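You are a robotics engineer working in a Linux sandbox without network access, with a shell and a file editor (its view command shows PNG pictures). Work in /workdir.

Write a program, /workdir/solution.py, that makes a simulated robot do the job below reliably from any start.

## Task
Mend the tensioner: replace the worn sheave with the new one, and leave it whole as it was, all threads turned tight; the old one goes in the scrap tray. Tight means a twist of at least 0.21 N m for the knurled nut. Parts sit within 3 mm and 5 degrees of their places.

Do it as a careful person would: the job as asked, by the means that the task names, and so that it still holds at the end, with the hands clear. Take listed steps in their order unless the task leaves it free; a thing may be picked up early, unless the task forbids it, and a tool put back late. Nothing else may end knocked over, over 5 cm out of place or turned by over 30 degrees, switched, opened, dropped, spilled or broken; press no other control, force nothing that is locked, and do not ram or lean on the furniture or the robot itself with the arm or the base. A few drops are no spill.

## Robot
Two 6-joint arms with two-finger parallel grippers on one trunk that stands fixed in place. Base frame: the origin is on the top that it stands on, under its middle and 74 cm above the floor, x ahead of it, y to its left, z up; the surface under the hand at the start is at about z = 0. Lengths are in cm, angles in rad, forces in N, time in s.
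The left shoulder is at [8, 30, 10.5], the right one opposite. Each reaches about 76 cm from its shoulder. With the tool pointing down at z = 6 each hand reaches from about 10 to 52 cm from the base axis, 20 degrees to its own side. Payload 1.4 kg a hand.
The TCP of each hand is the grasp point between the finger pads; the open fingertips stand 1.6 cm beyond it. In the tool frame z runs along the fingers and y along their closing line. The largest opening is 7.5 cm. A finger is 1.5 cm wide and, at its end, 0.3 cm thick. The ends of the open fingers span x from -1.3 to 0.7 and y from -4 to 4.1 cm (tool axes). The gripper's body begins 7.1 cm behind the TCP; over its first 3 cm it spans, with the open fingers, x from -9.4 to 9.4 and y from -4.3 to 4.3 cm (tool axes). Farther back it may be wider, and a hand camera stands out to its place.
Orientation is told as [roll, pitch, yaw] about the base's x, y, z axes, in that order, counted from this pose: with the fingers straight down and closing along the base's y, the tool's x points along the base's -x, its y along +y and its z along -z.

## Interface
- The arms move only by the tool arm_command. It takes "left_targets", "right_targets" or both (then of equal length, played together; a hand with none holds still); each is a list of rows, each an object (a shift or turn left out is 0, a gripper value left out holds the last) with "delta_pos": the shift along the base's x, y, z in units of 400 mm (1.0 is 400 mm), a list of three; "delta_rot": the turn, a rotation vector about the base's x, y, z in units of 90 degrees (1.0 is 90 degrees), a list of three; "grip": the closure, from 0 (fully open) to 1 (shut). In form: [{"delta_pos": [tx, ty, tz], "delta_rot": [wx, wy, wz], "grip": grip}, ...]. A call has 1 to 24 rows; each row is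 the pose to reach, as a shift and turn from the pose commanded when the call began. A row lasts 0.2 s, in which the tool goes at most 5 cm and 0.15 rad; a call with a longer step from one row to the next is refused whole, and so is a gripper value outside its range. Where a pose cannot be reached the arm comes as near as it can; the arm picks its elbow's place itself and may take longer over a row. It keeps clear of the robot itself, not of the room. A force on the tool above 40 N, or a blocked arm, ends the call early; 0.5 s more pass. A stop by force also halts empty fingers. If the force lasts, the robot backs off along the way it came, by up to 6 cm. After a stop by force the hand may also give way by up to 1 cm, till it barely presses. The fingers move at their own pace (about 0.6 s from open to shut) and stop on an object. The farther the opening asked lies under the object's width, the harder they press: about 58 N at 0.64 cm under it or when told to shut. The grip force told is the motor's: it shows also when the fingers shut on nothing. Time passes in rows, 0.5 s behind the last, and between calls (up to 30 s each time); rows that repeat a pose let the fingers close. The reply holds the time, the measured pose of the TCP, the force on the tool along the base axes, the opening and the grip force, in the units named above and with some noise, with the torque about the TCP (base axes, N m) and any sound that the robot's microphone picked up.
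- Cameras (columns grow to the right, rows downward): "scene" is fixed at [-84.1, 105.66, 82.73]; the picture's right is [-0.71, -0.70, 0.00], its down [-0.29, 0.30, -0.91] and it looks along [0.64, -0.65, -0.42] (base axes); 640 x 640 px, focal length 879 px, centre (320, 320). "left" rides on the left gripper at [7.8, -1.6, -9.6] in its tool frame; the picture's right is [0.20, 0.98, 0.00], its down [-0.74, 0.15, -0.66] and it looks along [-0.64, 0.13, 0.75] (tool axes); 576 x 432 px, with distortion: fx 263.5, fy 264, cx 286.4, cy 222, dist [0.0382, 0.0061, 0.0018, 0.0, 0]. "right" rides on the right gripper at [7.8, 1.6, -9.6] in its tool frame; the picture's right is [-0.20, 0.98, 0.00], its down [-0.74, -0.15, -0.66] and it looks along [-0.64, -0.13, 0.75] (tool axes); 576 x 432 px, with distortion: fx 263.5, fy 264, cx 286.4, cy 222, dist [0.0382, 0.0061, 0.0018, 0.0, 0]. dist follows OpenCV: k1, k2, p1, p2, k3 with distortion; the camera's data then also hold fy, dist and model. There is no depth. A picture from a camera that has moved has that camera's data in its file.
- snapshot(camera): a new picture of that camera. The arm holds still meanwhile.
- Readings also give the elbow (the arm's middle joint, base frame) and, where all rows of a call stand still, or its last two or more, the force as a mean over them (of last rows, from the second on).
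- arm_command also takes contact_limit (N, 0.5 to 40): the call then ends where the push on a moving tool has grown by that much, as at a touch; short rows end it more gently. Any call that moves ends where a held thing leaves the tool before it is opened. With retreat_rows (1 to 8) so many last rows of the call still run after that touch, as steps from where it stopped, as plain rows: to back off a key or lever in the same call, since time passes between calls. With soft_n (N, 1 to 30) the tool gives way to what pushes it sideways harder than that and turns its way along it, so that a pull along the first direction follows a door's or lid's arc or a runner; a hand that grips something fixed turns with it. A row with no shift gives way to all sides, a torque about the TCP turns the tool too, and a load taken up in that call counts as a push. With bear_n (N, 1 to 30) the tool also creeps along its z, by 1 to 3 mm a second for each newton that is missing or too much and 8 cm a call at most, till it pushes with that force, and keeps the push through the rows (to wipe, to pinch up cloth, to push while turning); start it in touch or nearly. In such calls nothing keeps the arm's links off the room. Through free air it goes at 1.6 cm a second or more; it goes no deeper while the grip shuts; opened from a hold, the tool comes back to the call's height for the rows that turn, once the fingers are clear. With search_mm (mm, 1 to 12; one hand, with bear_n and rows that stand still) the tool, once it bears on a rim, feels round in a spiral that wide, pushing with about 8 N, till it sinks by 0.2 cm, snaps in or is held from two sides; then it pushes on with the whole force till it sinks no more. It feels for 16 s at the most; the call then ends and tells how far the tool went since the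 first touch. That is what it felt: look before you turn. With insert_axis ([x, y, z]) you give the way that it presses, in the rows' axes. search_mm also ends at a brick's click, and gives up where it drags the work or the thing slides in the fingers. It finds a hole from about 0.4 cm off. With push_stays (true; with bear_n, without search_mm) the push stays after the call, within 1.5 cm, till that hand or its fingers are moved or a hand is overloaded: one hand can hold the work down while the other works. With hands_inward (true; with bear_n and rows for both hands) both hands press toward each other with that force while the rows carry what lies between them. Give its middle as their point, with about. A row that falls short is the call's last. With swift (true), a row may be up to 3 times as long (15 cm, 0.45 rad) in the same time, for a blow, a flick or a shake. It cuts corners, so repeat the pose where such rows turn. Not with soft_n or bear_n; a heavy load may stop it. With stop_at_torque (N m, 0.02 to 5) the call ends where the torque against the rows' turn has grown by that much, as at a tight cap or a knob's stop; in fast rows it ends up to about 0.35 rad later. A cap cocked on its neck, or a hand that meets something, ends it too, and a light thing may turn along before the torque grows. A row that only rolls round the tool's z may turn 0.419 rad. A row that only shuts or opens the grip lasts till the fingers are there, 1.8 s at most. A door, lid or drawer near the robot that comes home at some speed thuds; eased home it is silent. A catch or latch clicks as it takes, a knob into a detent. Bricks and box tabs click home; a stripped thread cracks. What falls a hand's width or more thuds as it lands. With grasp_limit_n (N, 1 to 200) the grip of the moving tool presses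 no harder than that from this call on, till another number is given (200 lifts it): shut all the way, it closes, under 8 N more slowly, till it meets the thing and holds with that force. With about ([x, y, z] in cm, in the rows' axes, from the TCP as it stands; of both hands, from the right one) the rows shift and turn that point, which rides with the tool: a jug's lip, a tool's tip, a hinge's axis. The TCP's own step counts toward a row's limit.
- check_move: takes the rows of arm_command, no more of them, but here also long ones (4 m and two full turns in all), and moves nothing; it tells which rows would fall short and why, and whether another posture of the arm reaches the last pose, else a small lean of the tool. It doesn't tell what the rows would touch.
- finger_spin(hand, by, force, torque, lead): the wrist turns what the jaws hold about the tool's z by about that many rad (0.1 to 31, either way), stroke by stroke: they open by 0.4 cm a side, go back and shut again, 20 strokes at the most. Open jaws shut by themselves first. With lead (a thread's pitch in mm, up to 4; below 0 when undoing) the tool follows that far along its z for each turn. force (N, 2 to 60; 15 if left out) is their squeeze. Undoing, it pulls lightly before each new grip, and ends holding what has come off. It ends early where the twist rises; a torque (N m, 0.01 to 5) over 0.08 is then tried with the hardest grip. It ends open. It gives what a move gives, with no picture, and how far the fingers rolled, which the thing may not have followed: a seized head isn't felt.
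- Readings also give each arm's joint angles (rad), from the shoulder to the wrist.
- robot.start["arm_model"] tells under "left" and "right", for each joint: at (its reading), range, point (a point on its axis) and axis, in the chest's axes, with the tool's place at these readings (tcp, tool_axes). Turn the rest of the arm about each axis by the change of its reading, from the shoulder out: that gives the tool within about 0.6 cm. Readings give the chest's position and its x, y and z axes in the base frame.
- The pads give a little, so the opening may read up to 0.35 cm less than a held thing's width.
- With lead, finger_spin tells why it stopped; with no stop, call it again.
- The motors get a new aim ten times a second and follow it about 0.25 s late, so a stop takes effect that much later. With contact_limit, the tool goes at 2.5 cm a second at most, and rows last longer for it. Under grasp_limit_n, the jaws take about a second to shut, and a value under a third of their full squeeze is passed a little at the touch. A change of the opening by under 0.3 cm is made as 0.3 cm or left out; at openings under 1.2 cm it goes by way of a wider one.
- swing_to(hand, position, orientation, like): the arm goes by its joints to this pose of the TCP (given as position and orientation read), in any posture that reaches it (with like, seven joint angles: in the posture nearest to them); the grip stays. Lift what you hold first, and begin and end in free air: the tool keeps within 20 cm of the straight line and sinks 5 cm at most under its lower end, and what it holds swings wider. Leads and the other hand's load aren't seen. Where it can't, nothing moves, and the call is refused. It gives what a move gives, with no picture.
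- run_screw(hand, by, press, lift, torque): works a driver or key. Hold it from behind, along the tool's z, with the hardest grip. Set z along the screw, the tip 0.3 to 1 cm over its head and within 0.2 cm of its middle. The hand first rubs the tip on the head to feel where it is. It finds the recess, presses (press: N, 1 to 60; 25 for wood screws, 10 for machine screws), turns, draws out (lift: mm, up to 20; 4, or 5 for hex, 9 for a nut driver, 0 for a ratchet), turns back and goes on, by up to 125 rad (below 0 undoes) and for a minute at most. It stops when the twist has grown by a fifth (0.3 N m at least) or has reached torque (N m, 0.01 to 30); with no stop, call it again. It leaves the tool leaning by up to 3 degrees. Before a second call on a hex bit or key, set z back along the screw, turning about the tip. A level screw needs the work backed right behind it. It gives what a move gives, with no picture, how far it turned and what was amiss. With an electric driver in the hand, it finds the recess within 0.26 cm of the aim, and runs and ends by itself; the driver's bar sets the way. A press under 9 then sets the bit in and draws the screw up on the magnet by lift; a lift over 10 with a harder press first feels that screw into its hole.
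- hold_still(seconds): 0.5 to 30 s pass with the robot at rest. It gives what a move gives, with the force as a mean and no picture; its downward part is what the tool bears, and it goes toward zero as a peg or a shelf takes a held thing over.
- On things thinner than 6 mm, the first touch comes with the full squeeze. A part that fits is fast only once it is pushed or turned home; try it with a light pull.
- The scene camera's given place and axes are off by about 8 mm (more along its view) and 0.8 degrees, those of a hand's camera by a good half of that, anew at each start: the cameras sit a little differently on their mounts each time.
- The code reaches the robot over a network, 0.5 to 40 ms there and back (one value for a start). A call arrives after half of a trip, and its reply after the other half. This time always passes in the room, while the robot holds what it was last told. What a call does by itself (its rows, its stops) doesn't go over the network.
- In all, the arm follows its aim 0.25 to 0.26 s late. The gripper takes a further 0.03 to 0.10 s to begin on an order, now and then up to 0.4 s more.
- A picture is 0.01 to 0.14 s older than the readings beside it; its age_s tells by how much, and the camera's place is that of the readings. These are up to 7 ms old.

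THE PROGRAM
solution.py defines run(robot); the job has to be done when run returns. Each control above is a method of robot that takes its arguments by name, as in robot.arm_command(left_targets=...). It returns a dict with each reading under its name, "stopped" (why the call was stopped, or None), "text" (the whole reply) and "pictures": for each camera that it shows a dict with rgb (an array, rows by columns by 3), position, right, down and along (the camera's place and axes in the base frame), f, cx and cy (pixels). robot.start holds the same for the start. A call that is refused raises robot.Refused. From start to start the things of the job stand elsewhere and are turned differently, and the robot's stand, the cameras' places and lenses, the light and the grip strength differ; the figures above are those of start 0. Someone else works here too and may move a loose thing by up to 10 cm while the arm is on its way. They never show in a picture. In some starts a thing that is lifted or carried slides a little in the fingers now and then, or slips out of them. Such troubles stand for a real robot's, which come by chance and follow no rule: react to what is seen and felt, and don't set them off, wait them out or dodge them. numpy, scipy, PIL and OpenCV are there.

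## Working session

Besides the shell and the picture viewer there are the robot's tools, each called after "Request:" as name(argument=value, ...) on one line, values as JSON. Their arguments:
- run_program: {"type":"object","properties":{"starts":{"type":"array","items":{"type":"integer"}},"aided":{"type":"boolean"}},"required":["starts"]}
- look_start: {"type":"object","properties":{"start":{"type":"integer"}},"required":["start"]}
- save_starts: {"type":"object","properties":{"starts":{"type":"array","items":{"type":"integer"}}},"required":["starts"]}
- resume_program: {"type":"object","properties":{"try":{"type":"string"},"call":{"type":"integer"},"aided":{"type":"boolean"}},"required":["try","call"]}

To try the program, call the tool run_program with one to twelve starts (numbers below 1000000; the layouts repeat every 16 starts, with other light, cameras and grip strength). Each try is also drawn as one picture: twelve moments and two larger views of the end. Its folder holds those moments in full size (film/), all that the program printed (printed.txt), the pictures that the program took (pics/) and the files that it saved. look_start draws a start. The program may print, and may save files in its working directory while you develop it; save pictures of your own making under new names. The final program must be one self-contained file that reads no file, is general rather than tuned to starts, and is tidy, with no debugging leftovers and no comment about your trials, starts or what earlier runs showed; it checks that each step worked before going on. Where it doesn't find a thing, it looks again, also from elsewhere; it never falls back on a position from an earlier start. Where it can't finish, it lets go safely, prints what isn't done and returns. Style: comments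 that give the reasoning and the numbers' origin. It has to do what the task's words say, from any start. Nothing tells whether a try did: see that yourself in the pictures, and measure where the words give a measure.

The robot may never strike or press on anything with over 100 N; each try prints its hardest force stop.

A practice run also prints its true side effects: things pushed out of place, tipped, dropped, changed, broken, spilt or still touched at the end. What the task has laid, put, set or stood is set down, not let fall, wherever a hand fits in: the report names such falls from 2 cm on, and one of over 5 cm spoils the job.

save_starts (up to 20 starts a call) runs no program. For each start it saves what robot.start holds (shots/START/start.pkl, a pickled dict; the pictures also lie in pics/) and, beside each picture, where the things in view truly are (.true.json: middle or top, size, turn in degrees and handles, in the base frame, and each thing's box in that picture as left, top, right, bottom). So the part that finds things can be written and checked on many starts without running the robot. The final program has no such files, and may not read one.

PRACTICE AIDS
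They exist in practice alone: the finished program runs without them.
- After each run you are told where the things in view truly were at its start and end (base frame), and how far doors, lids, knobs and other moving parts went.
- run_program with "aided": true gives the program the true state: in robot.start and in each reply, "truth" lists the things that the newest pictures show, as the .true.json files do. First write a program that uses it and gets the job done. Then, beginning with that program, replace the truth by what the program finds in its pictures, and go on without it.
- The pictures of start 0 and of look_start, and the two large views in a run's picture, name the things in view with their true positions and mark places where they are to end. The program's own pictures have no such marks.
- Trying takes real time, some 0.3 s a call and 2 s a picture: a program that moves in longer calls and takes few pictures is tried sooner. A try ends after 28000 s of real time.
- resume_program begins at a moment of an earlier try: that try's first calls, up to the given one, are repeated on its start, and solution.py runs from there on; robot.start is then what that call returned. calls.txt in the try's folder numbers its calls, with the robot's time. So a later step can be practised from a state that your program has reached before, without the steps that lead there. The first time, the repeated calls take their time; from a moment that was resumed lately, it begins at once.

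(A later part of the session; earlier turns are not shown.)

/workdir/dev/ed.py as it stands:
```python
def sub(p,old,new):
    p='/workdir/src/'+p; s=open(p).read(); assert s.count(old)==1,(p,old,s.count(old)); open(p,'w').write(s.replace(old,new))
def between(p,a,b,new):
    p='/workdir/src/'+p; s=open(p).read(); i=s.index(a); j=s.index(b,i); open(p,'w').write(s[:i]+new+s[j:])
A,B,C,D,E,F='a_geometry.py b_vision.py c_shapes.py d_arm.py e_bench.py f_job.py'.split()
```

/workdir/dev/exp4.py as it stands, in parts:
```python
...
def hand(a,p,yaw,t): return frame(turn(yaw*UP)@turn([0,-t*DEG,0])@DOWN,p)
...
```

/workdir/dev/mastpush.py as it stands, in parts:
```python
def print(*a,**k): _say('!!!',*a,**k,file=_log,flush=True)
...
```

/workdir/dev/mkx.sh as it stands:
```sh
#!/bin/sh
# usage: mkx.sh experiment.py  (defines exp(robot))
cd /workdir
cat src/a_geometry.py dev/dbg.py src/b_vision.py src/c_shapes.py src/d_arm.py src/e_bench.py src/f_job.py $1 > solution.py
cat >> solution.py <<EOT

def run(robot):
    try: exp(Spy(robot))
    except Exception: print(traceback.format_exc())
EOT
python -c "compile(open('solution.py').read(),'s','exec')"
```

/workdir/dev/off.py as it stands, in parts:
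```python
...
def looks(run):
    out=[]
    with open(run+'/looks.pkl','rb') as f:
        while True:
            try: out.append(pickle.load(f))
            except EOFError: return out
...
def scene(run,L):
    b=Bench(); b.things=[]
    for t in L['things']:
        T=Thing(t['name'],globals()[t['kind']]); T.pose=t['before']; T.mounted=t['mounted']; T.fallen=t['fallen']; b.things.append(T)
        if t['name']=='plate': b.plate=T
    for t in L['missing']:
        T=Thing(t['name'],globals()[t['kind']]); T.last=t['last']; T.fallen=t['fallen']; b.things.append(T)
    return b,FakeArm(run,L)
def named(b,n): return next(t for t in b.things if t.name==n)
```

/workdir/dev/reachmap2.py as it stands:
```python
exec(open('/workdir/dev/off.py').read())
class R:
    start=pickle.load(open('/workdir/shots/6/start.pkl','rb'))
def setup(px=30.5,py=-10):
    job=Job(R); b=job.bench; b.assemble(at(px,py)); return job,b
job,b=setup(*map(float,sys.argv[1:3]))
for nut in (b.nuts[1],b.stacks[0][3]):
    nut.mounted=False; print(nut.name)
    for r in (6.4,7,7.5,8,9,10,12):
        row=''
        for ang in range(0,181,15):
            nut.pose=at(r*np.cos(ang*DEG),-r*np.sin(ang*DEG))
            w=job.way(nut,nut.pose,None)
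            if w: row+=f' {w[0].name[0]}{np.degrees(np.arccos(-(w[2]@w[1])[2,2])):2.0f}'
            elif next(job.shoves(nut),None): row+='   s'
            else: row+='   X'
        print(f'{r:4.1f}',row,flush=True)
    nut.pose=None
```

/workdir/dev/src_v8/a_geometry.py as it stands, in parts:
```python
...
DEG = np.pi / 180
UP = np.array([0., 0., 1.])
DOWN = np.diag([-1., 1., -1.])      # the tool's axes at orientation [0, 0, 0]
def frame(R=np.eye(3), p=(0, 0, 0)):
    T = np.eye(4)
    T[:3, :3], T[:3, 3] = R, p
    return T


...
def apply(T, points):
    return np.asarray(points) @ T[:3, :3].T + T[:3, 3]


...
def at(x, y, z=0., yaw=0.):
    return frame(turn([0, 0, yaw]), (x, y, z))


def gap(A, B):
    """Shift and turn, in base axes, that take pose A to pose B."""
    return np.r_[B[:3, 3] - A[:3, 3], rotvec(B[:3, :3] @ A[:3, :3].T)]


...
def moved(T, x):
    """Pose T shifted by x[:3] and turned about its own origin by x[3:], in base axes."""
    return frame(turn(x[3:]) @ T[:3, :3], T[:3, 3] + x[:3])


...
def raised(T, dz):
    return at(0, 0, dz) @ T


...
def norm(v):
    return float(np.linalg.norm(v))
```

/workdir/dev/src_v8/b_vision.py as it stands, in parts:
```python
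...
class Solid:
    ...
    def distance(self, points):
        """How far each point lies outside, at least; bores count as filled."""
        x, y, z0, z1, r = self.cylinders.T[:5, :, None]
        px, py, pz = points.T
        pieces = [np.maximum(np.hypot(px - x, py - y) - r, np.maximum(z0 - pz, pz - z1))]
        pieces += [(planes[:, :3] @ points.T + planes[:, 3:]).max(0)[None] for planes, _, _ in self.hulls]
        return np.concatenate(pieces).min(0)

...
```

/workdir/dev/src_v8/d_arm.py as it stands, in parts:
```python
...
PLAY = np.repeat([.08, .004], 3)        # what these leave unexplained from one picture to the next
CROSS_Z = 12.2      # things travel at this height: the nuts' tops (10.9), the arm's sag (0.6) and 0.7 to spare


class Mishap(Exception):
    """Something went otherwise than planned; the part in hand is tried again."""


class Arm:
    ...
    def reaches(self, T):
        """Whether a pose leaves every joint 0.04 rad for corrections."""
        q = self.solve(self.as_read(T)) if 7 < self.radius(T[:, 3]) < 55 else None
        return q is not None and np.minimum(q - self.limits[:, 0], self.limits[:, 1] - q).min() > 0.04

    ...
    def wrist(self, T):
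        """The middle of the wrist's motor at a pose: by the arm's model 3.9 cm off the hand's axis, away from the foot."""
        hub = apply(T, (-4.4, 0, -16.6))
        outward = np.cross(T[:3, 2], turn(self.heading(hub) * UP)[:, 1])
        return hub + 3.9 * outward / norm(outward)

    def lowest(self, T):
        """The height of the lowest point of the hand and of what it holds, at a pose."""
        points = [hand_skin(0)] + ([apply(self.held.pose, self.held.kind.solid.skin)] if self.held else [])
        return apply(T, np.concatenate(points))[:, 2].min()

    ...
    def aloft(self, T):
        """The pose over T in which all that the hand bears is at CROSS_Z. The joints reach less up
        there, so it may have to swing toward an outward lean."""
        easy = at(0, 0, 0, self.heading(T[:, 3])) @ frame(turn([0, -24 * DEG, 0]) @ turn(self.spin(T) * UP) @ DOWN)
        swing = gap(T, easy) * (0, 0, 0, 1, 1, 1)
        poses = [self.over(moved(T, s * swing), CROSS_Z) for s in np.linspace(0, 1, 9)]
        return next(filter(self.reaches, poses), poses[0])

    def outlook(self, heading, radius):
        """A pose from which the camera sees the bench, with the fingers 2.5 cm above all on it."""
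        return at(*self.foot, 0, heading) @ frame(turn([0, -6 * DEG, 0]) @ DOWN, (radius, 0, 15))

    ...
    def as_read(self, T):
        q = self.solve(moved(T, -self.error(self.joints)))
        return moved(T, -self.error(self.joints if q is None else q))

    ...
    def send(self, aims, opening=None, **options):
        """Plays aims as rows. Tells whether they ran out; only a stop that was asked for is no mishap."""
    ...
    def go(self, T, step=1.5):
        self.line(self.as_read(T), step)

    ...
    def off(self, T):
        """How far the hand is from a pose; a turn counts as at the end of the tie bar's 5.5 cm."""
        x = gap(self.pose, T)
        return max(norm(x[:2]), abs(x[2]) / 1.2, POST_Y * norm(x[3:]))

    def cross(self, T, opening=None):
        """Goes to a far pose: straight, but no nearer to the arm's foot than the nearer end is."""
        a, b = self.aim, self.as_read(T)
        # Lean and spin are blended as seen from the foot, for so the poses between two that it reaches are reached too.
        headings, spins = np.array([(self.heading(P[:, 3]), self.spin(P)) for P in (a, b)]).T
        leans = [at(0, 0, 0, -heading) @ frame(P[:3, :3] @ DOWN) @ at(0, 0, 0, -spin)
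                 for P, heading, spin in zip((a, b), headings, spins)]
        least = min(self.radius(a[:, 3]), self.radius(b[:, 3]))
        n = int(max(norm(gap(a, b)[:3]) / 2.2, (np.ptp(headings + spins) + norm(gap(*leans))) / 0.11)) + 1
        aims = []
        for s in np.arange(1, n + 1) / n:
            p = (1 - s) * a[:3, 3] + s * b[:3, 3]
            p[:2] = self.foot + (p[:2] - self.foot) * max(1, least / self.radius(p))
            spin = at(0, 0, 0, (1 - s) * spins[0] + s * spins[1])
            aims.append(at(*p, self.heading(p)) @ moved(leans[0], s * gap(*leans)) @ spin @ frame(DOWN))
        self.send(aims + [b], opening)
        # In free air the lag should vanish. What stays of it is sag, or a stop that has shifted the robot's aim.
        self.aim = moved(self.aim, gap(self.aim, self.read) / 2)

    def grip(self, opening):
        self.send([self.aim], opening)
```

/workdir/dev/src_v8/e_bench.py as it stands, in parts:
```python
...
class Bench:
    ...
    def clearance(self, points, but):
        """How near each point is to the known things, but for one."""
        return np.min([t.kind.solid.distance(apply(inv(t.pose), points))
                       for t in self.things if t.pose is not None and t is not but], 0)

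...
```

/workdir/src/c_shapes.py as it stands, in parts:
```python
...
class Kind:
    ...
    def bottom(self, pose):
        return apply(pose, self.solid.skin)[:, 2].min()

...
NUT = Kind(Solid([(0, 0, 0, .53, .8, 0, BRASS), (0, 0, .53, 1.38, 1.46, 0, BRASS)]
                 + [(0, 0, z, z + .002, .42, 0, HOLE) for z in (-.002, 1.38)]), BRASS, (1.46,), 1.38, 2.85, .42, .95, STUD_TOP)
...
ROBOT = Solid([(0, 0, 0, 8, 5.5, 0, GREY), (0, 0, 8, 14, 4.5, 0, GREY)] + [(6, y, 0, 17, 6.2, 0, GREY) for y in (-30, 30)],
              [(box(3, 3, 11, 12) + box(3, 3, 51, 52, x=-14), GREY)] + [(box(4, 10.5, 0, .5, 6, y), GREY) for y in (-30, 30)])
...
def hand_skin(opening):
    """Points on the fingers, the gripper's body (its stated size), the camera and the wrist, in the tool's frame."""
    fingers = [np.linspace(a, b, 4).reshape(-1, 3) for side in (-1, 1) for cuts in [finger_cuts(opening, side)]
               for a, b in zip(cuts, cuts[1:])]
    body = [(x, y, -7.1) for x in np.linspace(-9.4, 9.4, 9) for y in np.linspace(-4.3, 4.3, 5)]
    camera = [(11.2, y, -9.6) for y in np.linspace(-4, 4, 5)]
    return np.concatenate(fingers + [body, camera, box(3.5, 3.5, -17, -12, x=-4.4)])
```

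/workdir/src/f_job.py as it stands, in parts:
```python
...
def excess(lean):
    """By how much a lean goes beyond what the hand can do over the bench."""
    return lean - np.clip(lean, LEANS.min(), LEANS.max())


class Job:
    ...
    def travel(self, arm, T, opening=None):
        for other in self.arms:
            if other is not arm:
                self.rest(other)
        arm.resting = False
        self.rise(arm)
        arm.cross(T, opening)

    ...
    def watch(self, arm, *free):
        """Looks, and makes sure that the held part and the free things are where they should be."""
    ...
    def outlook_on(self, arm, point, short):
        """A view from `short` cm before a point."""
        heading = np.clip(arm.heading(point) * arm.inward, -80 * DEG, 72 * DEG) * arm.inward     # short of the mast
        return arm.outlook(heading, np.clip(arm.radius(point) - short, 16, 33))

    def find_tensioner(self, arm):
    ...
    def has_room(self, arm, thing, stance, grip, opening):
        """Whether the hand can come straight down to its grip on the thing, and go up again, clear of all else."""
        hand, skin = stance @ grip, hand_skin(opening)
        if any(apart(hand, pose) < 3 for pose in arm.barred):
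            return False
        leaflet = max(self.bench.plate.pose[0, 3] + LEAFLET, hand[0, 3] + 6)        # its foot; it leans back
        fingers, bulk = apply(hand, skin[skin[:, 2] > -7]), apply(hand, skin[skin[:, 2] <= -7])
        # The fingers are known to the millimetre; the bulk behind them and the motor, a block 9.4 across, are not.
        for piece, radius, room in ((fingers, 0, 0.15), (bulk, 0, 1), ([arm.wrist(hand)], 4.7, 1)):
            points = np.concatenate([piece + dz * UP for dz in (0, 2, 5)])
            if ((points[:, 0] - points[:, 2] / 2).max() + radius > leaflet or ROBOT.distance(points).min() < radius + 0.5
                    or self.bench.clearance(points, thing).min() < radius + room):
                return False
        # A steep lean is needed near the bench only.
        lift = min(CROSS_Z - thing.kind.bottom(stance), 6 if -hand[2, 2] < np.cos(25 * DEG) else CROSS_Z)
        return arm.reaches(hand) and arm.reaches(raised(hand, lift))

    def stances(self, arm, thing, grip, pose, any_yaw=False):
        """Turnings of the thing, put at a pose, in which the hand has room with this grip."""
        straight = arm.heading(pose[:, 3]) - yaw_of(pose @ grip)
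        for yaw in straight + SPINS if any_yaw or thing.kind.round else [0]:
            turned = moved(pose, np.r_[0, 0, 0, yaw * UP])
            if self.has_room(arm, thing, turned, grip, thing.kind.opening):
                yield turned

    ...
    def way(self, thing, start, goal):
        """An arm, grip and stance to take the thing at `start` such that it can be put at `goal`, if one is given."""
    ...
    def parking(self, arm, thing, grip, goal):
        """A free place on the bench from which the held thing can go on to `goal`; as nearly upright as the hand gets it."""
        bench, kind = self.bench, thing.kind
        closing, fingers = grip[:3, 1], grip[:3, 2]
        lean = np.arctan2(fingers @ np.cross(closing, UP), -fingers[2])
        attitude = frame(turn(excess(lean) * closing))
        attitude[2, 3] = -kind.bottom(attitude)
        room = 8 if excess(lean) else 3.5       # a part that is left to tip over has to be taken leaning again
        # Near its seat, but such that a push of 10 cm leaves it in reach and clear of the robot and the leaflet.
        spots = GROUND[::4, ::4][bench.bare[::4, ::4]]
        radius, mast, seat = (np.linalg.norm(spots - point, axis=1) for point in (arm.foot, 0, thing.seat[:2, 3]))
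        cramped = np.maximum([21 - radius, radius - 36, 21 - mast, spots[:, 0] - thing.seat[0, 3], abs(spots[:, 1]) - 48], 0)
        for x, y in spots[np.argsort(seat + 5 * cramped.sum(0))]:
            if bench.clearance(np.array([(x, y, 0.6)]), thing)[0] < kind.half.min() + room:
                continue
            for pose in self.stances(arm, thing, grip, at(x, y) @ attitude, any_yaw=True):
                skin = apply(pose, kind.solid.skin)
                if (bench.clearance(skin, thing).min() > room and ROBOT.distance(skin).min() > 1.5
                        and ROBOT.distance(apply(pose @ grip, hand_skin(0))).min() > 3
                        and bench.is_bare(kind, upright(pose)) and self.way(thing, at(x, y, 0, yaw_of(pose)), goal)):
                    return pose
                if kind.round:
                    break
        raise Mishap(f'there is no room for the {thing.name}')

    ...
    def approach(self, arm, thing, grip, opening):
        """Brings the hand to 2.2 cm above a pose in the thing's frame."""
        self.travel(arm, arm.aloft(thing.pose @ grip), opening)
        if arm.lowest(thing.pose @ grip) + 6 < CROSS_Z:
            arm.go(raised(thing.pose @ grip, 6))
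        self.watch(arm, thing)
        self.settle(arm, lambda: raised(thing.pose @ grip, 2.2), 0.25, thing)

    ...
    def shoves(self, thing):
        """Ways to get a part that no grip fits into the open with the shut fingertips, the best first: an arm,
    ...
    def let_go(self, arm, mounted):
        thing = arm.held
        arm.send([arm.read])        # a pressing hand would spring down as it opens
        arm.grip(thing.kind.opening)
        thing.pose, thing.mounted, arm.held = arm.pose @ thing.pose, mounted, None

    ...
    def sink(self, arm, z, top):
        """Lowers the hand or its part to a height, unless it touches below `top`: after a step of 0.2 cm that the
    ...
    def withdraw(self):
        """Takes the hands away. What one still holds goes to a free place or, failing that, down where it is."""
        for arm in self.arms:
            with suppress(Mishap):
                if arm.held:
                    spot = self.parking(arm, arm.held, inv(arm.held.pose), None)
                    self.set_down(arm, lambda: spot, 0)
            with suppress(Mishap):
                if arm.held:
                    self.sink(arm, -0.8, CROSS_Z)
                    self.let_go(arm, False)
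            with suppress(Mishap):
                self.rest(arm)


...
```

```bash
cd /workdir; grep -A40 "DROP pushed -33" runs/048_start41014/log.txt | grep -v "^  spot" | cut -c1-330 | head -34; echo; tail -22 runs/048_start41014/log.txt | cut -c1-330; echo; grep -A30 "DROP pushed -78" runs/048_start41013/log.txt | grep -v "^  spot" | cut -c1-330 | head -10
```

```text
DROP pushed -33.0 7.3
   [410] t=692.7 r pos [ 7.63 -5.51 13.53] spin -23 lag [ 0.07  0.08 -0.27] [ 0.  -0.2 -0.2] F [ 0.2 -1.1 -1.6] w 0.0 43.1   
   [411] t=694.3 r pos [ 11.91 -12.16  15.  ] spin 0 lag [ 0.17  0.16 -0.  ] [ 0.5 -0.5 -0.3] F [-0.7  2.3  1. ] w 7.5 0.0   
      truth: knurled nut [7.0, -2.5, 0.7] y-100.0 t0
  look 120 [412] r pos [ 11.87 -12.22  15.03] surprise [-0.04 -0.02  0.02] [-0.  -0.1  0.1] sd 0.05 226/240 | new sheave 54/60 [16.49 10.88  0.  ]

   [502] t=853.7 r pos [ -8.39 -38.28   4.45] spin 57 lag [ 0.22 -0.06  0.08] [-0.  -0.3  0.2] F [-0.8  0.5  1.1] w 2.82 56.0   
   [503] t=854.5 r pos [ -8.42 -38.31   4.19] spin 57 lag [ 0.19 -0.08  0.02] [-0.  -0.3  0.2] F [-0.4  1.2  1.7] w 2.82 56.1   
   [504] t=855.2 r pos [ -8.42 -38.28   4.02] spin 57 lag [ 0.19 -0.05  0.05] [-0.1 -0.4  0.1] F [-0.1  0.3  0.8] w 2.82 55.8   
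   [505] t=855.9 r pos [ -8.39 -38.28   3.82] spin 57 lag [ 0.22 -0.05  0.05] [-0.1 -0.5  0.2] F [ 1.2 -0.2  0.5] w 2.82 55.8   
   [506] t=856.7 r pos [ -8.38 -38.27   3.66] spin 57 lag [ 0.23 -0.04  0.09] [-0.1 -0.5  0.2] F [ 0.1 -0.8  0.8] w 2.82 55.9   
   [507] t=857.4 r pos [ -8.35 -38.33   3.44] spin 57 lag [ 0.25 -0.1   0.07] [-0.1 -0.4  0.2] F [-0.5  0.1  0.9] w 2.82 56.3   
   [508] t=858.1 r pos [ -8.35 -38.32   3.2 ] spin 57 lag [ 0.25 -0.09  0.03] [-0.1 -0.4  0.3] F [-1.6  0.8  1.5] w 2.82 55.8   
   [509] t=858.9 r pos [ -8.35 -38.28   3.04] spin 57 lag [ 0.25 -0.05  0.07] [-0.1 -0.4  0.2] F [ 0.1 -0.6  0.6] w 2.82 56.1   
   [510] t=859.6 r pos [ -8.29 -38.31   2.83] spin 57 lag [ 0.31 -0.08  0.06] [-0.1 -0.4  0.2] F [-0.2  0.   0.1] w 2.82 55.8   
   [511] t=860.4 r pos [ -8.39 -38.31   2.64] spin 57 lag [ 0.21 -0.07  0.07] [-0.1 -0.3  0.2] F [ 0.4  0.2 -0.6] w 2.82 56.2   
   [512] t=861.1 r pos [ -8.42 -38.29   2.45] spin 57 lag [ 0.18 -0.05  0.08] [-0.1 -0.3  0.2] F [0.1 0.2 0.3] w 2.82 55.6   
   [513] t=861.8 r pos [ -8.42 -38.32   2.23] spin 57 lag [ 0.17 -0.08  0.06] [-0.  -0.3  0.2] F [ 0.2 -0.6  2. ] w 2.82 55.9   
   [514] t=862.5 r pos [ -8.42 -38.28   1.99] spin 57 lag [ 0.17 -0.04  0.02] [-0.1 -0.3 -0. ] F [ 1.  -1.3  3.6] w 2.82 56.3   
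   [515] t=863.3 r pos [ -8.38 -38.3    1.79] spin 57 lag [ 0.21 -0.06  0.02] [-0.2 -0.4  0. ] F [0.6 0.  0. ] w 2.82 55.5   
   [516] t=864.0 r pos [ -8.42 -38.27   1.63] spin 57 lag [ 0.17 -0.03  0.06] [-0.1 -0.3  0.1] F [ 0.3 -0.9 -0.3] w 2.82 56.2   
   [517] t=864.8 r pos [ -8.46 -38.33   1.47] spin 57 lag [ 0.13 -0.08  0.1 ] [-0.1 -0.1  0.2] F [0.8 0.2 0.6] w 2.82 56.5   
   [518] t=865.5 r pos [ -8.49 -38.27   1.28] spin 57 lag [ 0.1  -0.02  0.11] [-0.1 -0.   0.2] F [-0.3 -1.6  0.2] w 2.82 56.3   
   [519] t=866.2 r pos [ -8.56 -38.35   1.03] spin 58 lag [ 0.02 -0.09  0.06] [-0.1  0.1  0.3] F [-1.8  2.9  0.4] w 2.82 56.1   
   [520] t=867.0 r pos [ -8.53 -38.35   0.99] spin 58 lag [ 0.03 -0.01 -0.04] [-0.   0.   0.4] F [1.1 0.  0.1] w 2.82 56.4   
   [521] t=867.9 r pos [ -9.21 -38.3    1.08] spin 59 lag [-0.65  0.06  0.05] [0.2 1.8 0.4] F [-0.6 -1.5  0.8] w 4.41 0.0   ['heard: thud, thud, thud']
   [522] t=868.7 r pos [ -9.21 -38.27   1.09] spin 59 lag [  0.13  -0.74 -12.44] [-32.4 -16.3   7.6] F [ 0.2 -1.2 -1. ] w 4.41 0.1   ['right hand out of reach, approached as far as the arm can: row 1 (row 1: joint 1 at its end (1 is at the shoulder); short by 1.3 cm and 0.07 rad)', 'heard: thud']
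END real 863 cpu 260

DROP pushed -78.0 7.4
   [181] t=257.8 r pos [ 2.23 -9.62 13.77] spin 90 lag [ 0.15 -0.22 -0.01] [-0.4 -0.5  0. ] F [ 0.6 -0.4 -0.8] w 0.0 44.4   
   [182] t=259.5 r pos [  3.78 -10.44  13.95] spin 74 lag [-6.56  4.29 -0.65] [-24.5 -23.1  95.2] F [-1.4 -0.2 -0.6] w 7.48 0.2   ["right hand out of reach, approached as far as the arm can: row 6 (row 6: the arm would meet the robot's body; short by 0.5 cm and 0.122 rad)"]
!!! Trying again: the right arm stopped: out of reach.
   [183] t=260.3 r pos [  3.78 -10.44  13.95] spin 74 lag [-6.55  4.29 -0.66] [-24.5 -23.1  95.2] F [ 0.2  0.8 -0.7] w 7.48 0.0   ["right hand out of reach, approached as far as the arm can: row 1 (row 1: the arm would meet the robot's body; short by 0.5 cm and 0.087 rad)"]
!!! Trying again: the right arm stopped: out of reach.
   [184] t=261.0 r pos [  3.78 -10.44  13.95] spin 74 lag [-6.55  4.29 -0.66] [-24.5 -23.1  95.2] F [-1.2 -0.9 -1.6] w 7.48 0.0   ["right hand out of reach, approached as far as the arm can: row 1 (row 1: the arm would meet the robot's body; short by 0.4 cm and 0.087 rad)"]
!!! Trying again: the right arm stopped: out of reach.
   [185] t=261.7 r pos [  3.78 -10.43  13.95] spin 74 lag [-6.55  4.3  -0.66] [-24.6 -23.   95.1] F [-0.5  0.2 -1.7] w 7.48 0.1   ["right hand out of reach, approached as far as the arm can: row 1 (row 1: the arm would meet the robot's body; short by 0.4 cm and 0.087 rad)"]
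!!! Trying again: the right arm stopped: out of reach.
```

View /workdir/runs/048_start41014/film.png

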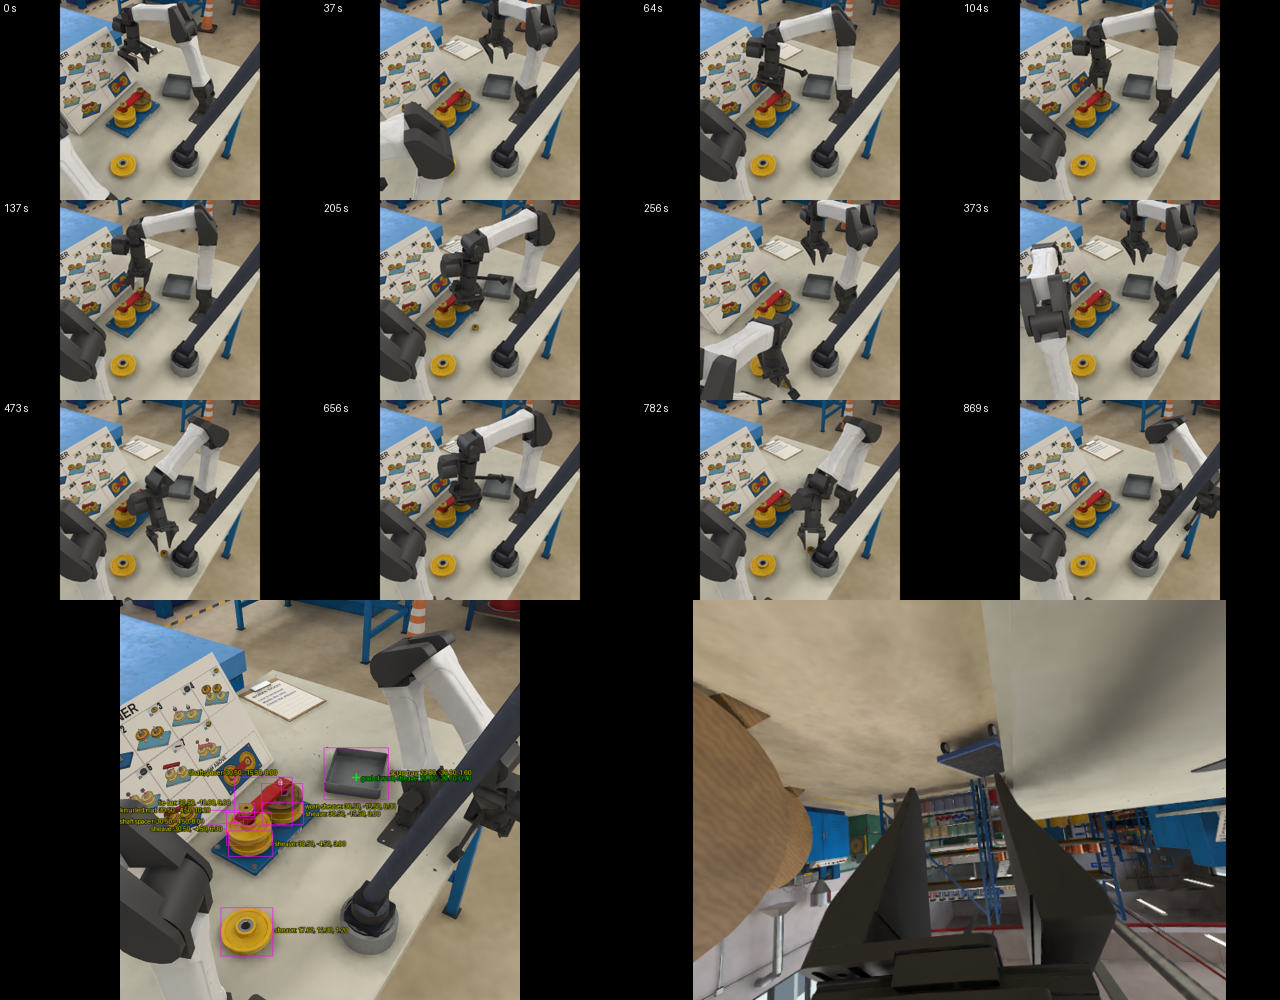

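```bash
cd /workdir; grep -A400 "DROP pushed -33" runs/048_start41014/log.txt | grep -v "^  spot" | grep -E "^   \[|!!!" | cut -c1-300 | sed -n 10,32p; echo; grep -A400 "DROP pushed -76" runs/048_start41021/log.txt | grep -v "^  spot" | grep -E "^   \[|!!!" | cut -c1-300 | head -14;  grep -A400 "DROP pushed -44" runs/048_start41008/log.txt | grep  "^  look" | cut -c1-300 | head -3; python - <<'E'
import pickle,numpy as np
s=pickle.load(open('/workdir/shots/6/start.pkl','rb'))
print(np.array(s['arm_model']['right']['range']), np.array(s['arm_model']['left']['range'])[0])
E
```

```text
   [424] t=756.5 r pos [ 7.09 -5.32  2.1 ] spin 32 lag [0.   0.03 0.08] [-0.1  0.2  0.1] F [-0.2  0.3  0.7] w 4.41 0.0   
   [426] t=764.6 r pos [ 6.98 -5.1   2.  ] spin 33 lag [-0.09  0.09  0.01] [-0.1  0.1  0.5] F [2.6 4.5 0.8] w 4.41 0.1   
   [427] t=765.5 r pos [ 7.08 -5.1   2.03] spin 33 lag [-0.09  0.17 -0.02] [0.1 0.2 0.7] F [3.7 5.  0.9] w 4.41 0.0   
   [429] t=772.9 r pos [ 7.05 -5.16  2.  ] spin 32 lag [ 0.03 -0.02 -0.06] [0.1 0.2 0.3] F [ 0.4  3.8 -2.3] w 4.41 0.0   
   [430] t=773.8 r pos [ 6.97 -4.99  2.03] spin 32 lag [ 0.06 -0.03 -0.07] [0.2 0.3 0.3] F [-0.9 -2.9 -4.5] w 4.41 0.1   
   [432] t=781.8 r pos [ 6.9  -5.07  2.09] spin 32 lag [-0.02  0.08 -0.08] [0.1 0.1 0.1] F [-0.8  1.3  0.2] w 4.41 0.0   
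   [433] t=782.7 r pos [ 7.06 -5.09  2.08] spin 33 lag [ 0.04  0.17 -0.1 ] [-0.1  0.1 -0. ] F [ 0.   0.4 -0.1] w 4.41 0.1   
   [434] t=783.7 r pos [ 7.05 -5.1   2.25] spin 33 lag [0.08 0.27 0.04] [0.2 0.1 0.2] F [ 0.3  2.3 -0.3] w 4.41 0.0   
   [435] t=784.6 r pos [ 6.87 -5.37  2.07] spin 33 lag [-0.07  0.1   0.  ] [0.2 0.2 0.6] F [ 2.2  2.5 -0.3] w 4.41 0.1   
   [437] t=792.5 r pos [ 6.93 -5.36  2.08] spin 33 lag [0.   0.11 0.  ] [0.4 0.2 0.6] F [ 0.7  1.  -0.1] w 2.85 55.5   
   [438] t=797.4 r pos [ 6.88 -5.45 13.77] spin 33 lag [-0.07 -0.1  -0.37] [-0.5  0.1  0.3] F [-0.6 -0.1 -2.3] w 2.85 56.1   
   [440] t=803.2 r pos [-10.2  -28.76  13.71] spin 47 lag [ 0.23  0.19 -0.23] [-0.2 -0.8  0.2] F [2.3 3.8 1.2] w 2.82 56.1   
   [441] t=804.8 r pos [ -9.76 -37.6   13.9 ] spin 50 lag [-8.5   9.28 -0.13] [  1.8   0.  -55.2] F [ 0.   2.3 -1.2] w 2.82 56.1   ['right hand out of reach, approached as far as the arm can: row 5 (row 5: joint 1 at its end (1 is at the shoulder); short by 0.9 cm and 0.052 rad)']
!!! Trying again: the right arm stopped: out of reach.
   [442] t=805.8 r pos [ -9.65 -37.67  13.85] spin 51 lag [-8.46  9.22 -0.18] [  1.7  -0.2 -53.8] F [-0.3 -0.2 -1.2] w 2.82 55.8   ['right hand out of reach, approached as far as the arm can: row 1 (row 1: joint 1 at its end (1 is at the shoulder); short by 1.1 cm and 0.07 rad)']
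!!! Trying again: the right arm stopped: out of reach.
   [443] t=806.7 r pos [ -9.55 -37.75  13.87] spin 52 lag [-8.36  9.14 -0.15] [  1.6  -0.3 -52.6] F [ 3.8  1.6 -5.1] w 2.82 56.2   ['right hand out of reach, approached as far as the arm can: row 1 (row 1: joint 1 at its end (1 is at the shoulder); short by 1.1 cm and 0.07 rad)']
!!! Trying again: the right arm stopped: out of reach.
   [444] t=807.7 r pos [ -9.42 -37.77  13.83] spin 52 lag [-8.23  9.1  -0.18] [  1.4  -0.5 -51.7] F [ 0.3 -1.2 -2.1] w 2.82 55.9   ['right hand out of reach, approached as far as the arm can: row 1 (row 1: joint 1 at its end (1 is at the shoulder); short by 1.1 cm and 0.07 rad)']

   [513] t=994.2 r pos [ 2.57 -9.93 13.58] spin 91 lag [ 0.06 -0.07 -0.23] [-0.1 -0.   0.3] F [ 0.6 -0.5 -3.8] w 0.0 42.3   
   [514] t=999.5 r pos [ 11.05 -14.92  14.91] spin 1 lag [ 0.08 -0.1  -0.09] [-0.5 -0.   0.4] F [-0.3  0.6  0.5] w 7.5 0.1   
   [515] t=1000.2 r pos [ 11.06 -14.93  14.92] spin 1 lag [ 0.09 -0.11 -0.08] [-0.5 -0.1  0.5] F [-0.3  0.8 -0.8] w 7.5 0.1   
   [517] t=1012.3 r pos [ 12.57 -10.28  14.96] spin 0 lag [ 0.09 -0.24 -0.04] [-0.1 -0.2 -0. ] F [-0.2 -2.5 -1.1] w 7.5 0.0   
   [519] t=1027.7 r pos [ 2.06 -8.65 13.9 ] spin 0 lag [0.05 0.19 0.1 ] [-0.3  0.1  0.1] F [1.3 1.3 0.5] w 4.51 0.1   
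   [520] t=1028.8 r pos [ 2.01 -8.76 10.22] spin 0 lag [0.02 0.04 2.08] [-0.3  0.1  0.1] F [0.1 0.8 1.4] w 4.51 0.0   ["right hand out of reach, approached as far as the arm can: row 3 (row 3: the arm would meet the robot's body; short by 0.6 cm and 0.0 rad)"]
!!! Trying again: the right arm stopped: out of reach.
   [521] t=1030.2 r pos [ 2.03 -8.66 13.57] spin 0 lag [ 0.02  0.12 -0.22] [0.7 0.2 0. ] F [ 0.7  0.4 -2.2] w 4.51 0.1   
   [522] t=1031.1 r pos [ 2.09 -8.74 13.56] spin 0 lag [ 0.04  0.14 -0.22] [0.3 0.2 0. ] F [-0.7 -0.1 -0.7] w 4.51 0.0   
   [523] t=1032.2 r pos [ 2.13 -8.94 10.67] spin 0 lag [ 0.16 -0.14  2.52] [0.2 0.2 0. ] F [0.  3.9 3.6] w 4.51 0.2   ["right hand out of reach, approached as far as the arm can: row 3 (row 3: the arm would meet the robot's body; short by 1.1 cm and 0.0 rad)"]
!!! Trying again: the right arm stopped: out of reach.
   [524] t=1033.6 r pos [ 2.09 -8.8  13.67] spin 0 lag [-0.04  0.15 -0.12] [0.2 0.1 0.1] F [ 0.7 -0.4 -1.6] w 4.51 0.1   
   [525] t=1034.5 r pos [ 1.99 -8.71 13.69] spin 0 lag [-0.06  0.16 -0.1 ] [ 0.3 -0.   0.2] F [ 1.1 -0.1 -0.2] w 4.51 0.1   
   [526] t=1035.7 r pos [ 1.98 -8.93 10.35] spin 0 lag [ 0.   -0.14  2.21] [-0.2 -0.1  0.2] F [1.2 3.  5.2] w 4.51 0.0   ["right hand out of reach, approached as far as the arm can: row 3 (row 3: the arm would meet the robot's body; short by 0.7 cm and 0.0 rad)"]
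  look 66 [263] r pos [ 11.37 -13.3   14.86] surprise [-0.07 -0.01  0.03] [-0.1 -0.   0.2] sd 0.07 186/212 | new sheave 26/26 [23.22 32.83 -0.  ] | scrap tray 48/78 [ 21.29 -21.94  -0.  ] yaw 107.1
  look 67 [265] r pos [12.84 -8.92 14.88] surprise [-0.01 -0.02 -0.04] [-0.   0.   0.1] sd 0.06 244/270 | new sheave 41/42 [23.29 32.94 -0.  ] | scrap tray 22/52 [ 21.28 -21.96  -0.  ] yaw 107.8 | right nut 37/38 [ 6.03 -5.32 -0.08] tilt 4
  look 68 [267] r pos [ 11.28 -14.01  14.96] surprise [-0.07 -0.02  0.02] [-0.   0.   0.1] sd 0.07 186/205 | new sheave 24/24 [23.26 32.92 -0.  ] | scrap tray 56/82 [ 21.28 -21.96  -0.  ] yaw 107.2
[[-2.58309  3.01942]
 [-1.53589  2.05949]
 [ 0.       0.     ]
 [ 0.03491  3.05433]
 [-1.53589  1.53589]
 [ 0.03491  3.10669]
 [-2.05949  2.05949]] [-2.58309  3.01942]
```

```bash
cd /workdir; python - <<'E'
exec(open('/workdir/dev/ed.py').read())
between(D,'    def cross(self, T, opening=None):','    def grip(self, opening):','''    def path(self, a, b):
        """Poses from after a up to b: straight, but no nearer to the arm's foot than the nearer end is."""
        # Lean and spin are blended as seen from the foot, for so the poses between two that it reaches are reached too.
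        headings, spins = np.array([(self.heading(P[:, 3]), self.spin(P)) for P in (a, b)]).T
        leans = [at(0, 0, 0, -heading) @ frame(P[:3, :3] @ DOWN) @ at(0, 0, 0, -spin)
                 for P, heading, spin in zip((a, b), headings, spins)]
        least = min(self.radius(a[:, 3]), self.radius(b[:, 3]))
        n = int(max(norm(gap(a, b)[:3]) / 2.2, (np.ptp(headings + spins) + norm(gap(*leans))) / 0.11) + 0.99)
        for s in np.linspace(0, 1, n + 1)[1:]:
            p = (1 - s) * a[:3, 3] + s * b[:3, 3]
            p[:2] = self.foot + (p[:2] - self.foot) * max(1, least / self.radius(p))
            spin = at(0, 0, 0, (1 - s) * spins[0] + s * spins[1])
            yield at(*p, self.heading(p)) @ moved(leans[0], s * gap(*leans)) @ spin @ frame(DOWN)

    def cross(self, T, opening=None):
        """Goes to a far pose. Out at the sides, beside the mast, the arm only swings about its foot."""
        a, b = self.aim, self.as_read(T)
        ends = [a, self.ahead(a), self.ahead(b), b]
        self.send([P for leg in zip(ends, ends[1:]) for P in self.path(*leg)] + [b], opening)
        # In free air the lag should vanish. What stays of it is sag, or a stop that has shifted the robot's aim.
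        self.aim = moved(self.aim, gap(self.aim, self.read) / 2)

''')
sub(D,'''    def lowest(self, T):
''','''    def ahead(self, T):
        """A pose swung about the foot until its heading is within SWEEP."""
        heading = self.heading(T[:, 3])
        return at(*self.foot, 0, np.clip(heading, -SWEEP, SWEEP) - heading) @ at(*-self.foot) @ T

    def clears_robot(self, T, opening):
        """Whether the hand gets to a pose and down to it clear of the robot, which goes by its readings."""
        top, T = self.as_read(self.aloft(T)), self.as_read(T)
        return all(ROBOT.distance(apply(P, hand_skin(opening))).min() > 0.5
                   and ROBOT.distance(self.wrist(P)[None])[0] > MOTOR + 0.5
                   for P in between(top, T, 2.5, 1) + [*self.path(self.ahead(top), top)])

    def lowest(self, T):
''')
sub(D,'''

class Mishap(Exception):''','''SWEEP = 72 * DEG    # within this heading an arm stays 17 cm off the mast, and its hand can turn freely
MOTOR = 4.7         # the wrist's motor is a block of twice this size


class Mishap(Exception):''')
sub(D,'''0.7 to spare
SWEEP''','''0.7 to spare
SWEEP''') if False else None
between(F,'''        # The fingers are known to the millimetre;''','''    def stances(''','''        # The fingers are known to the millimetre; the bulk behind them and the wrist's motor are not.
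        for piece, radius, room in ((fingers, 0, 0.15), (bulk, 0, 1), ([arm.wrist(hand)], MOTOR, 1)):
            points = np.concatenate([piece + dz * UP for dz in (0, 2, 5)])
            if ((points[:, 0] - points[:, 2] / 2).max() + radius > leaflet
                    or self.bench.clearance(points, thing).min() < radius + room):
                return False
        # A steep lean is needed near the bench only.
        lift = min(CROSS_Z - thing.kind.bottom(stance), 6 if -hand[2, 2] < np.cos(25 * DEG) else CROSS_Z)
        return arm.reaches(hand) and arm.reaches(raised(hand, lift)) and arm.clears_robot(hand, opening)

''')
sub(F,'''        heading = np.clip(arm.heading(point) * arm.inward, -80 * DEG, 72 * DEG) * arm.inward     # short of the mast
        return arm.outlook(heading, np.clip(arm.radius(point) - short, 16, 33))
''','''        return arm.outlook(np.clip(arm.heading(point), -SWEEP, SWEEP), np.clip(arm.radius(point) - short, 16, 33))
''')
sub(F,'''        room = 8 if excess(lean) else 3.5       # a part''','''        room = 8 if abs(excess(lean)) > 5 * DEG else 3.5        # a part''')
sub(F,'''        self.travel(arm, arm.aloft(thing.pose @ grip), opening)
        if arm.lowest(thing.pose @ grip) + 6 < CROSS_Z:
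            arm.go(raised(thing.pose @ grip, 6))
        self.watch(arm, thing)
''','''        hand = thing.pose @ grip
        arm.barred.append(hand)     # if the arm does not get there, the next try goes otherwise
        self.travel(arm, arm.aloft(hand), opening)
        if arm.lowest(hand) + 6 < CROSS_Z:
            arm.go(raised(hand, 6))
        arm.barred.pop()
        self.watch(arm, thing)
''')
sub(F,'''        """Takes the hands away. What one still holds goes to a free place or, failing that, down where it is."""''',
'''        """Takes the hands away. What one still holds goes to a free place or, failing that, onto what is below."""''')
sub(F,'''                    self.sink(arm, -0.8, CROSS_Z)
                    self.let_go(arm, False)
''','''                    self.sink(arm, -0.8, CROSS_Z)
                    if arm.lowest(arm.pose) > -0.6:     # else there is no bench
                        self.let_go(arm, False)
''')
E
sed -n 1,16p src/d_arm.py
cat > dev/r2.py <<'E'
exec(open('/workdir/dev/off.py').read())
import time
run='/workdir/runs/048_start41008'; L=looks(run)[-1]
class R: start=pickle.load(open('/workdir/shots/0/start.pkl','rb'))
job=Job(R); b,_=scene(run,L); job.bench=b
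for t,d in zip(b.things,L['things']): t.pose=d['pose']
nut=named(b,'right nut'); print(nut.pose)
for pose in (nut.pose,at(*nut.pose[:2,3])):
    nut.pose=pose; t=time.time()
    w=job.way(nut,nut.pose,None); print(w and (w[0].name,np.degrees(w[0].spin(w[2]@w[1])),(w[2]@w[1])[:3,2]),time.time()-t)
    print(next(job.shoves(nut),None) is not None,time.time()-t)
E
python dev/r2.py; time python dev/reachmap2.py 25.5 0 | head -8
```

```text
# ---------------------------------------------------------------- an arm
JOINTS = [0, 1, 3, 4, 5, 6]     # the third reading is no joint of these arms
# The hand is not where the motors say. The error is taken as linear in 24 faults, here with their
# likely sizes: each joint's offset and scale, and a shift and turn of the tool and of the arm's foot.
FAULTS = np.repeat([.035, .015, .2, .01, .7, .02], [6, 6, 3, 3, 3, 3])
PLAY = np.repeat([.08, .004], 3)        # what these leave unexplained from one picture to the next
CROSS_Z = 12.2      # things travel at this height: the nuts' tops (10.9), the arm's sag (0.6) and 0.7 to spare
SWEEP = 72 * DEG    # within this heading an arm stays 17 cm off the mast, and its hand can turn freely
MOTOR = 4.7         # the wrist's motor is a block of twice this size


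class Mishap(Exception):
    """Something went otherwise than planned; the part in hand is tried again."""


class Arm:
[[-0.41  0.91  0.01  5.99]
 [-0.91 -0.41  0.1  -5.59]
 [ 0.1   0.03  0.99  0.25]
 [ 0.    0.    0.    1.  ]]
None 2.2871527671813965
False 21.98547387123108
None 2.252655267715454
False 22.30824327468872
Still running in the background as job /tmp/bash_jobs.1000/7abe0b966d47 (pid 11924).
```

```bash
cd /workdir; kill -- -$(cat /tmp/bash_jobs.1000/7abe0b966d47/pid); cat /tmp/bash_jobs.1000/7abe0b966d47/stdout | tail -8; python - <<'E'
exec(open('/workdir/dev/ed.py').read())
sub(D,'stays 17 cm off','stays 15 cm off')
between(D,'    def clears_robot(','    def lowest(','''    def clears_robot(self, read, opening):
        """Whether the hand is clear of the robot at a pose as read, for that is what the robot goes by."""
        return (ROBOT.distance(apply(read, hand_skin(opening))).min() > 0.5
                and ROBOT.distance(self.wrist(read)[None])[0] > MOTOR + 0.5)

    def gets_to(self, T, opening):
        """Whether the hand can swing over a pose and come down to it. A steep lean is needed near the bench only."""
        low = self.as_read(T)
        lift = min(CROSS_Z - self.lowest(T), 6 if -T[2, 2] < np.cos(25 * DEG) else CROSS_Z)
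        if not (self.clears_robot(low, opening) and self.reaches(T) and self.reaches(raised(T, lift))):
            return False
        top = self.as_read(self.aloft(T))
        return all(self.clears_robot(P, opening) for P in between(low, top, 2.5, 1) + [*self.path(top, self.ahead(top))])

''')
E
grep -n "lift" src/f_job.py | head
```

```text
[[-0.41  0.91  0.01  5.99]
 [-0.91 -0.41  0.1  -5.59]
 [ 0.1   0.03  0.99  0.25]
 [ 0.    0.    0.    1.  ]]
None 2.2871527671813965
False 21.98547387123108
None 2.252655267715454
False 22.30824327468872
162:        lift = min(CROSS_Z - thing.kind.bottom(stance), 6 if -hand[2, 2] < np.cos(25 * DEG) else CROSS_Z)
163:        return arm.reaches(hand) and arm.reaches(raised(hand, lift)) and arm.clears_robot(hand, opening)
452:                # A nut that is pressed jams at the thread's end, so the last turns lift a little.
```

```bash
cd /workdir; python - <<'E'
exec(open('/workdir/dev/ed.py').read())
sub(D,'''    def gets_to(self, T, opening):
        """Whether the hand can swing over a pose and come down to it. A steep lean is needed near the bench only."""
        low = self.as_read(T)
        lift = min(CROSS_Z - self.lowest(T), 6 if -T[2, 2] < np.cos(25 * DEG) else CROSS_Z)
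''','''    def gets_to(self, T, lift, opening):
        """Whether the hand can swing over a pose and come down to it, the last `lift` cm without turning."""
        low = self.as_read(T)
''')
sub(F,'''        return arm.reaches(hand) and arm.reaches(raised(hand, lift)) and arm.clears_robot(hand, opening)
''','''        return arm.gets_to(hand, lift, opening)
''')
E
cat >> dev/r2.py <<'E'
nut.pose=at(*nut.pose[:2,3]); arm=job.arms[0]
for lean in (20,30,36,42):
    row=''
    for spin in range(-105,106,15):
        st=at(*nut.pose[:2,3],0,arm.heading(nut.pose[:,3])+spin*DEG); g=NUT.grip(lean*DEG); T=st@g
        sk=hand_skin(NUT.opening); d=ROBOT.distance(apply(T,sk))
        c='R' if not arm.reaches(T) else 'r' if not arm.reaches(raised(T,6)) else 'f' if d[sk[:,2]>-7].min()<.5 else 'b' if d.min()<.5 else 'w' if not arm.clears_robot(T,NUT.opening) else 'p' if not arm.gets_to(T,6,NUT.opening) else '.' if job.has_room(arm,nut,st,g,NUT.opening) else 't'
        row+=f' {c}{d.min():4.1f}'
    print(lean,row)
E
timeout 500 python dev/r2.py
```

```text
[[-0.41  0.91  0.01  5.99]
 [-0.91 -0.41  0.1  -5.59]
 [ 0.1   0.03  0.99  0.25]
 [ 0.    0.    0.    1.  ]]
None 0.8132588863372803
False 7.904360771179199
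None 0.9209742546081543
False 8.456598997116089
20  f-1.7 f-1.8 f-2.2 f-1.8 f-1.0 f-0.8 f-1.6 f-2.1 f-2.1 f-2.1 f-2.1 f-2.1 f-2.1 f-2.1 f-1.8
30  R-2.4 f-2.5 f-2.5 f-1.9 f-0.6 f-0.8 f-1.1 f-1.1 f-1.1 b-0.5 b-0.1 b-0.3 f-1.0 f-1.1 R-1.1
36  R-3.0 f-2.9 f-2.7 f-1.6 f-0.5 f-0.7 f-0.7 f-0.7 b-0.1 t 0.8 t 1.2 t 1.0 b 0.2 f-0.7 R-0.7
42  R-3.4 R-3.2 f-2.9 f-1.4 f-0.6 f-0.5 f-0.5 b 0.2 b 0.5 t 0.7 t 2.0 t 2.1 t 1.5 R 0.5 R-0.4
```

```bash
cd /workdir; sed -i 's/for nut in (b.nuts\[1\],b.stacks\[0\]\[3\]):/for nut in (b.nuts[1],):/; s/(6.4,7,7.5,8,9,10,12)/(7,8,9,10,12)/' dev/reachmap2.py; timeout 400 python dev/reachmap2.py 30.5 0; sh dev/mkx.sh dev/mastpush.py
```

```text
left nut
 7.0  l42 r42 r42 r42 r42   s r42   s   X   X   X   X   X
 8.0  l42 r42 r42 r42 r42 r42 r42 r42   X   X   X   X   X
 9.0  l30 r30 r30 r30 r30 r42 r42 r42 r42   X   X   X   X
10.0  l 8 r 8 r 8 r 8 r20 r20 r30 r42   s   X   X   X   X
12.0  l 8 r 8 r 8 r 8 r 8 r20 r20 r20 r30 l30   X   X   X
```

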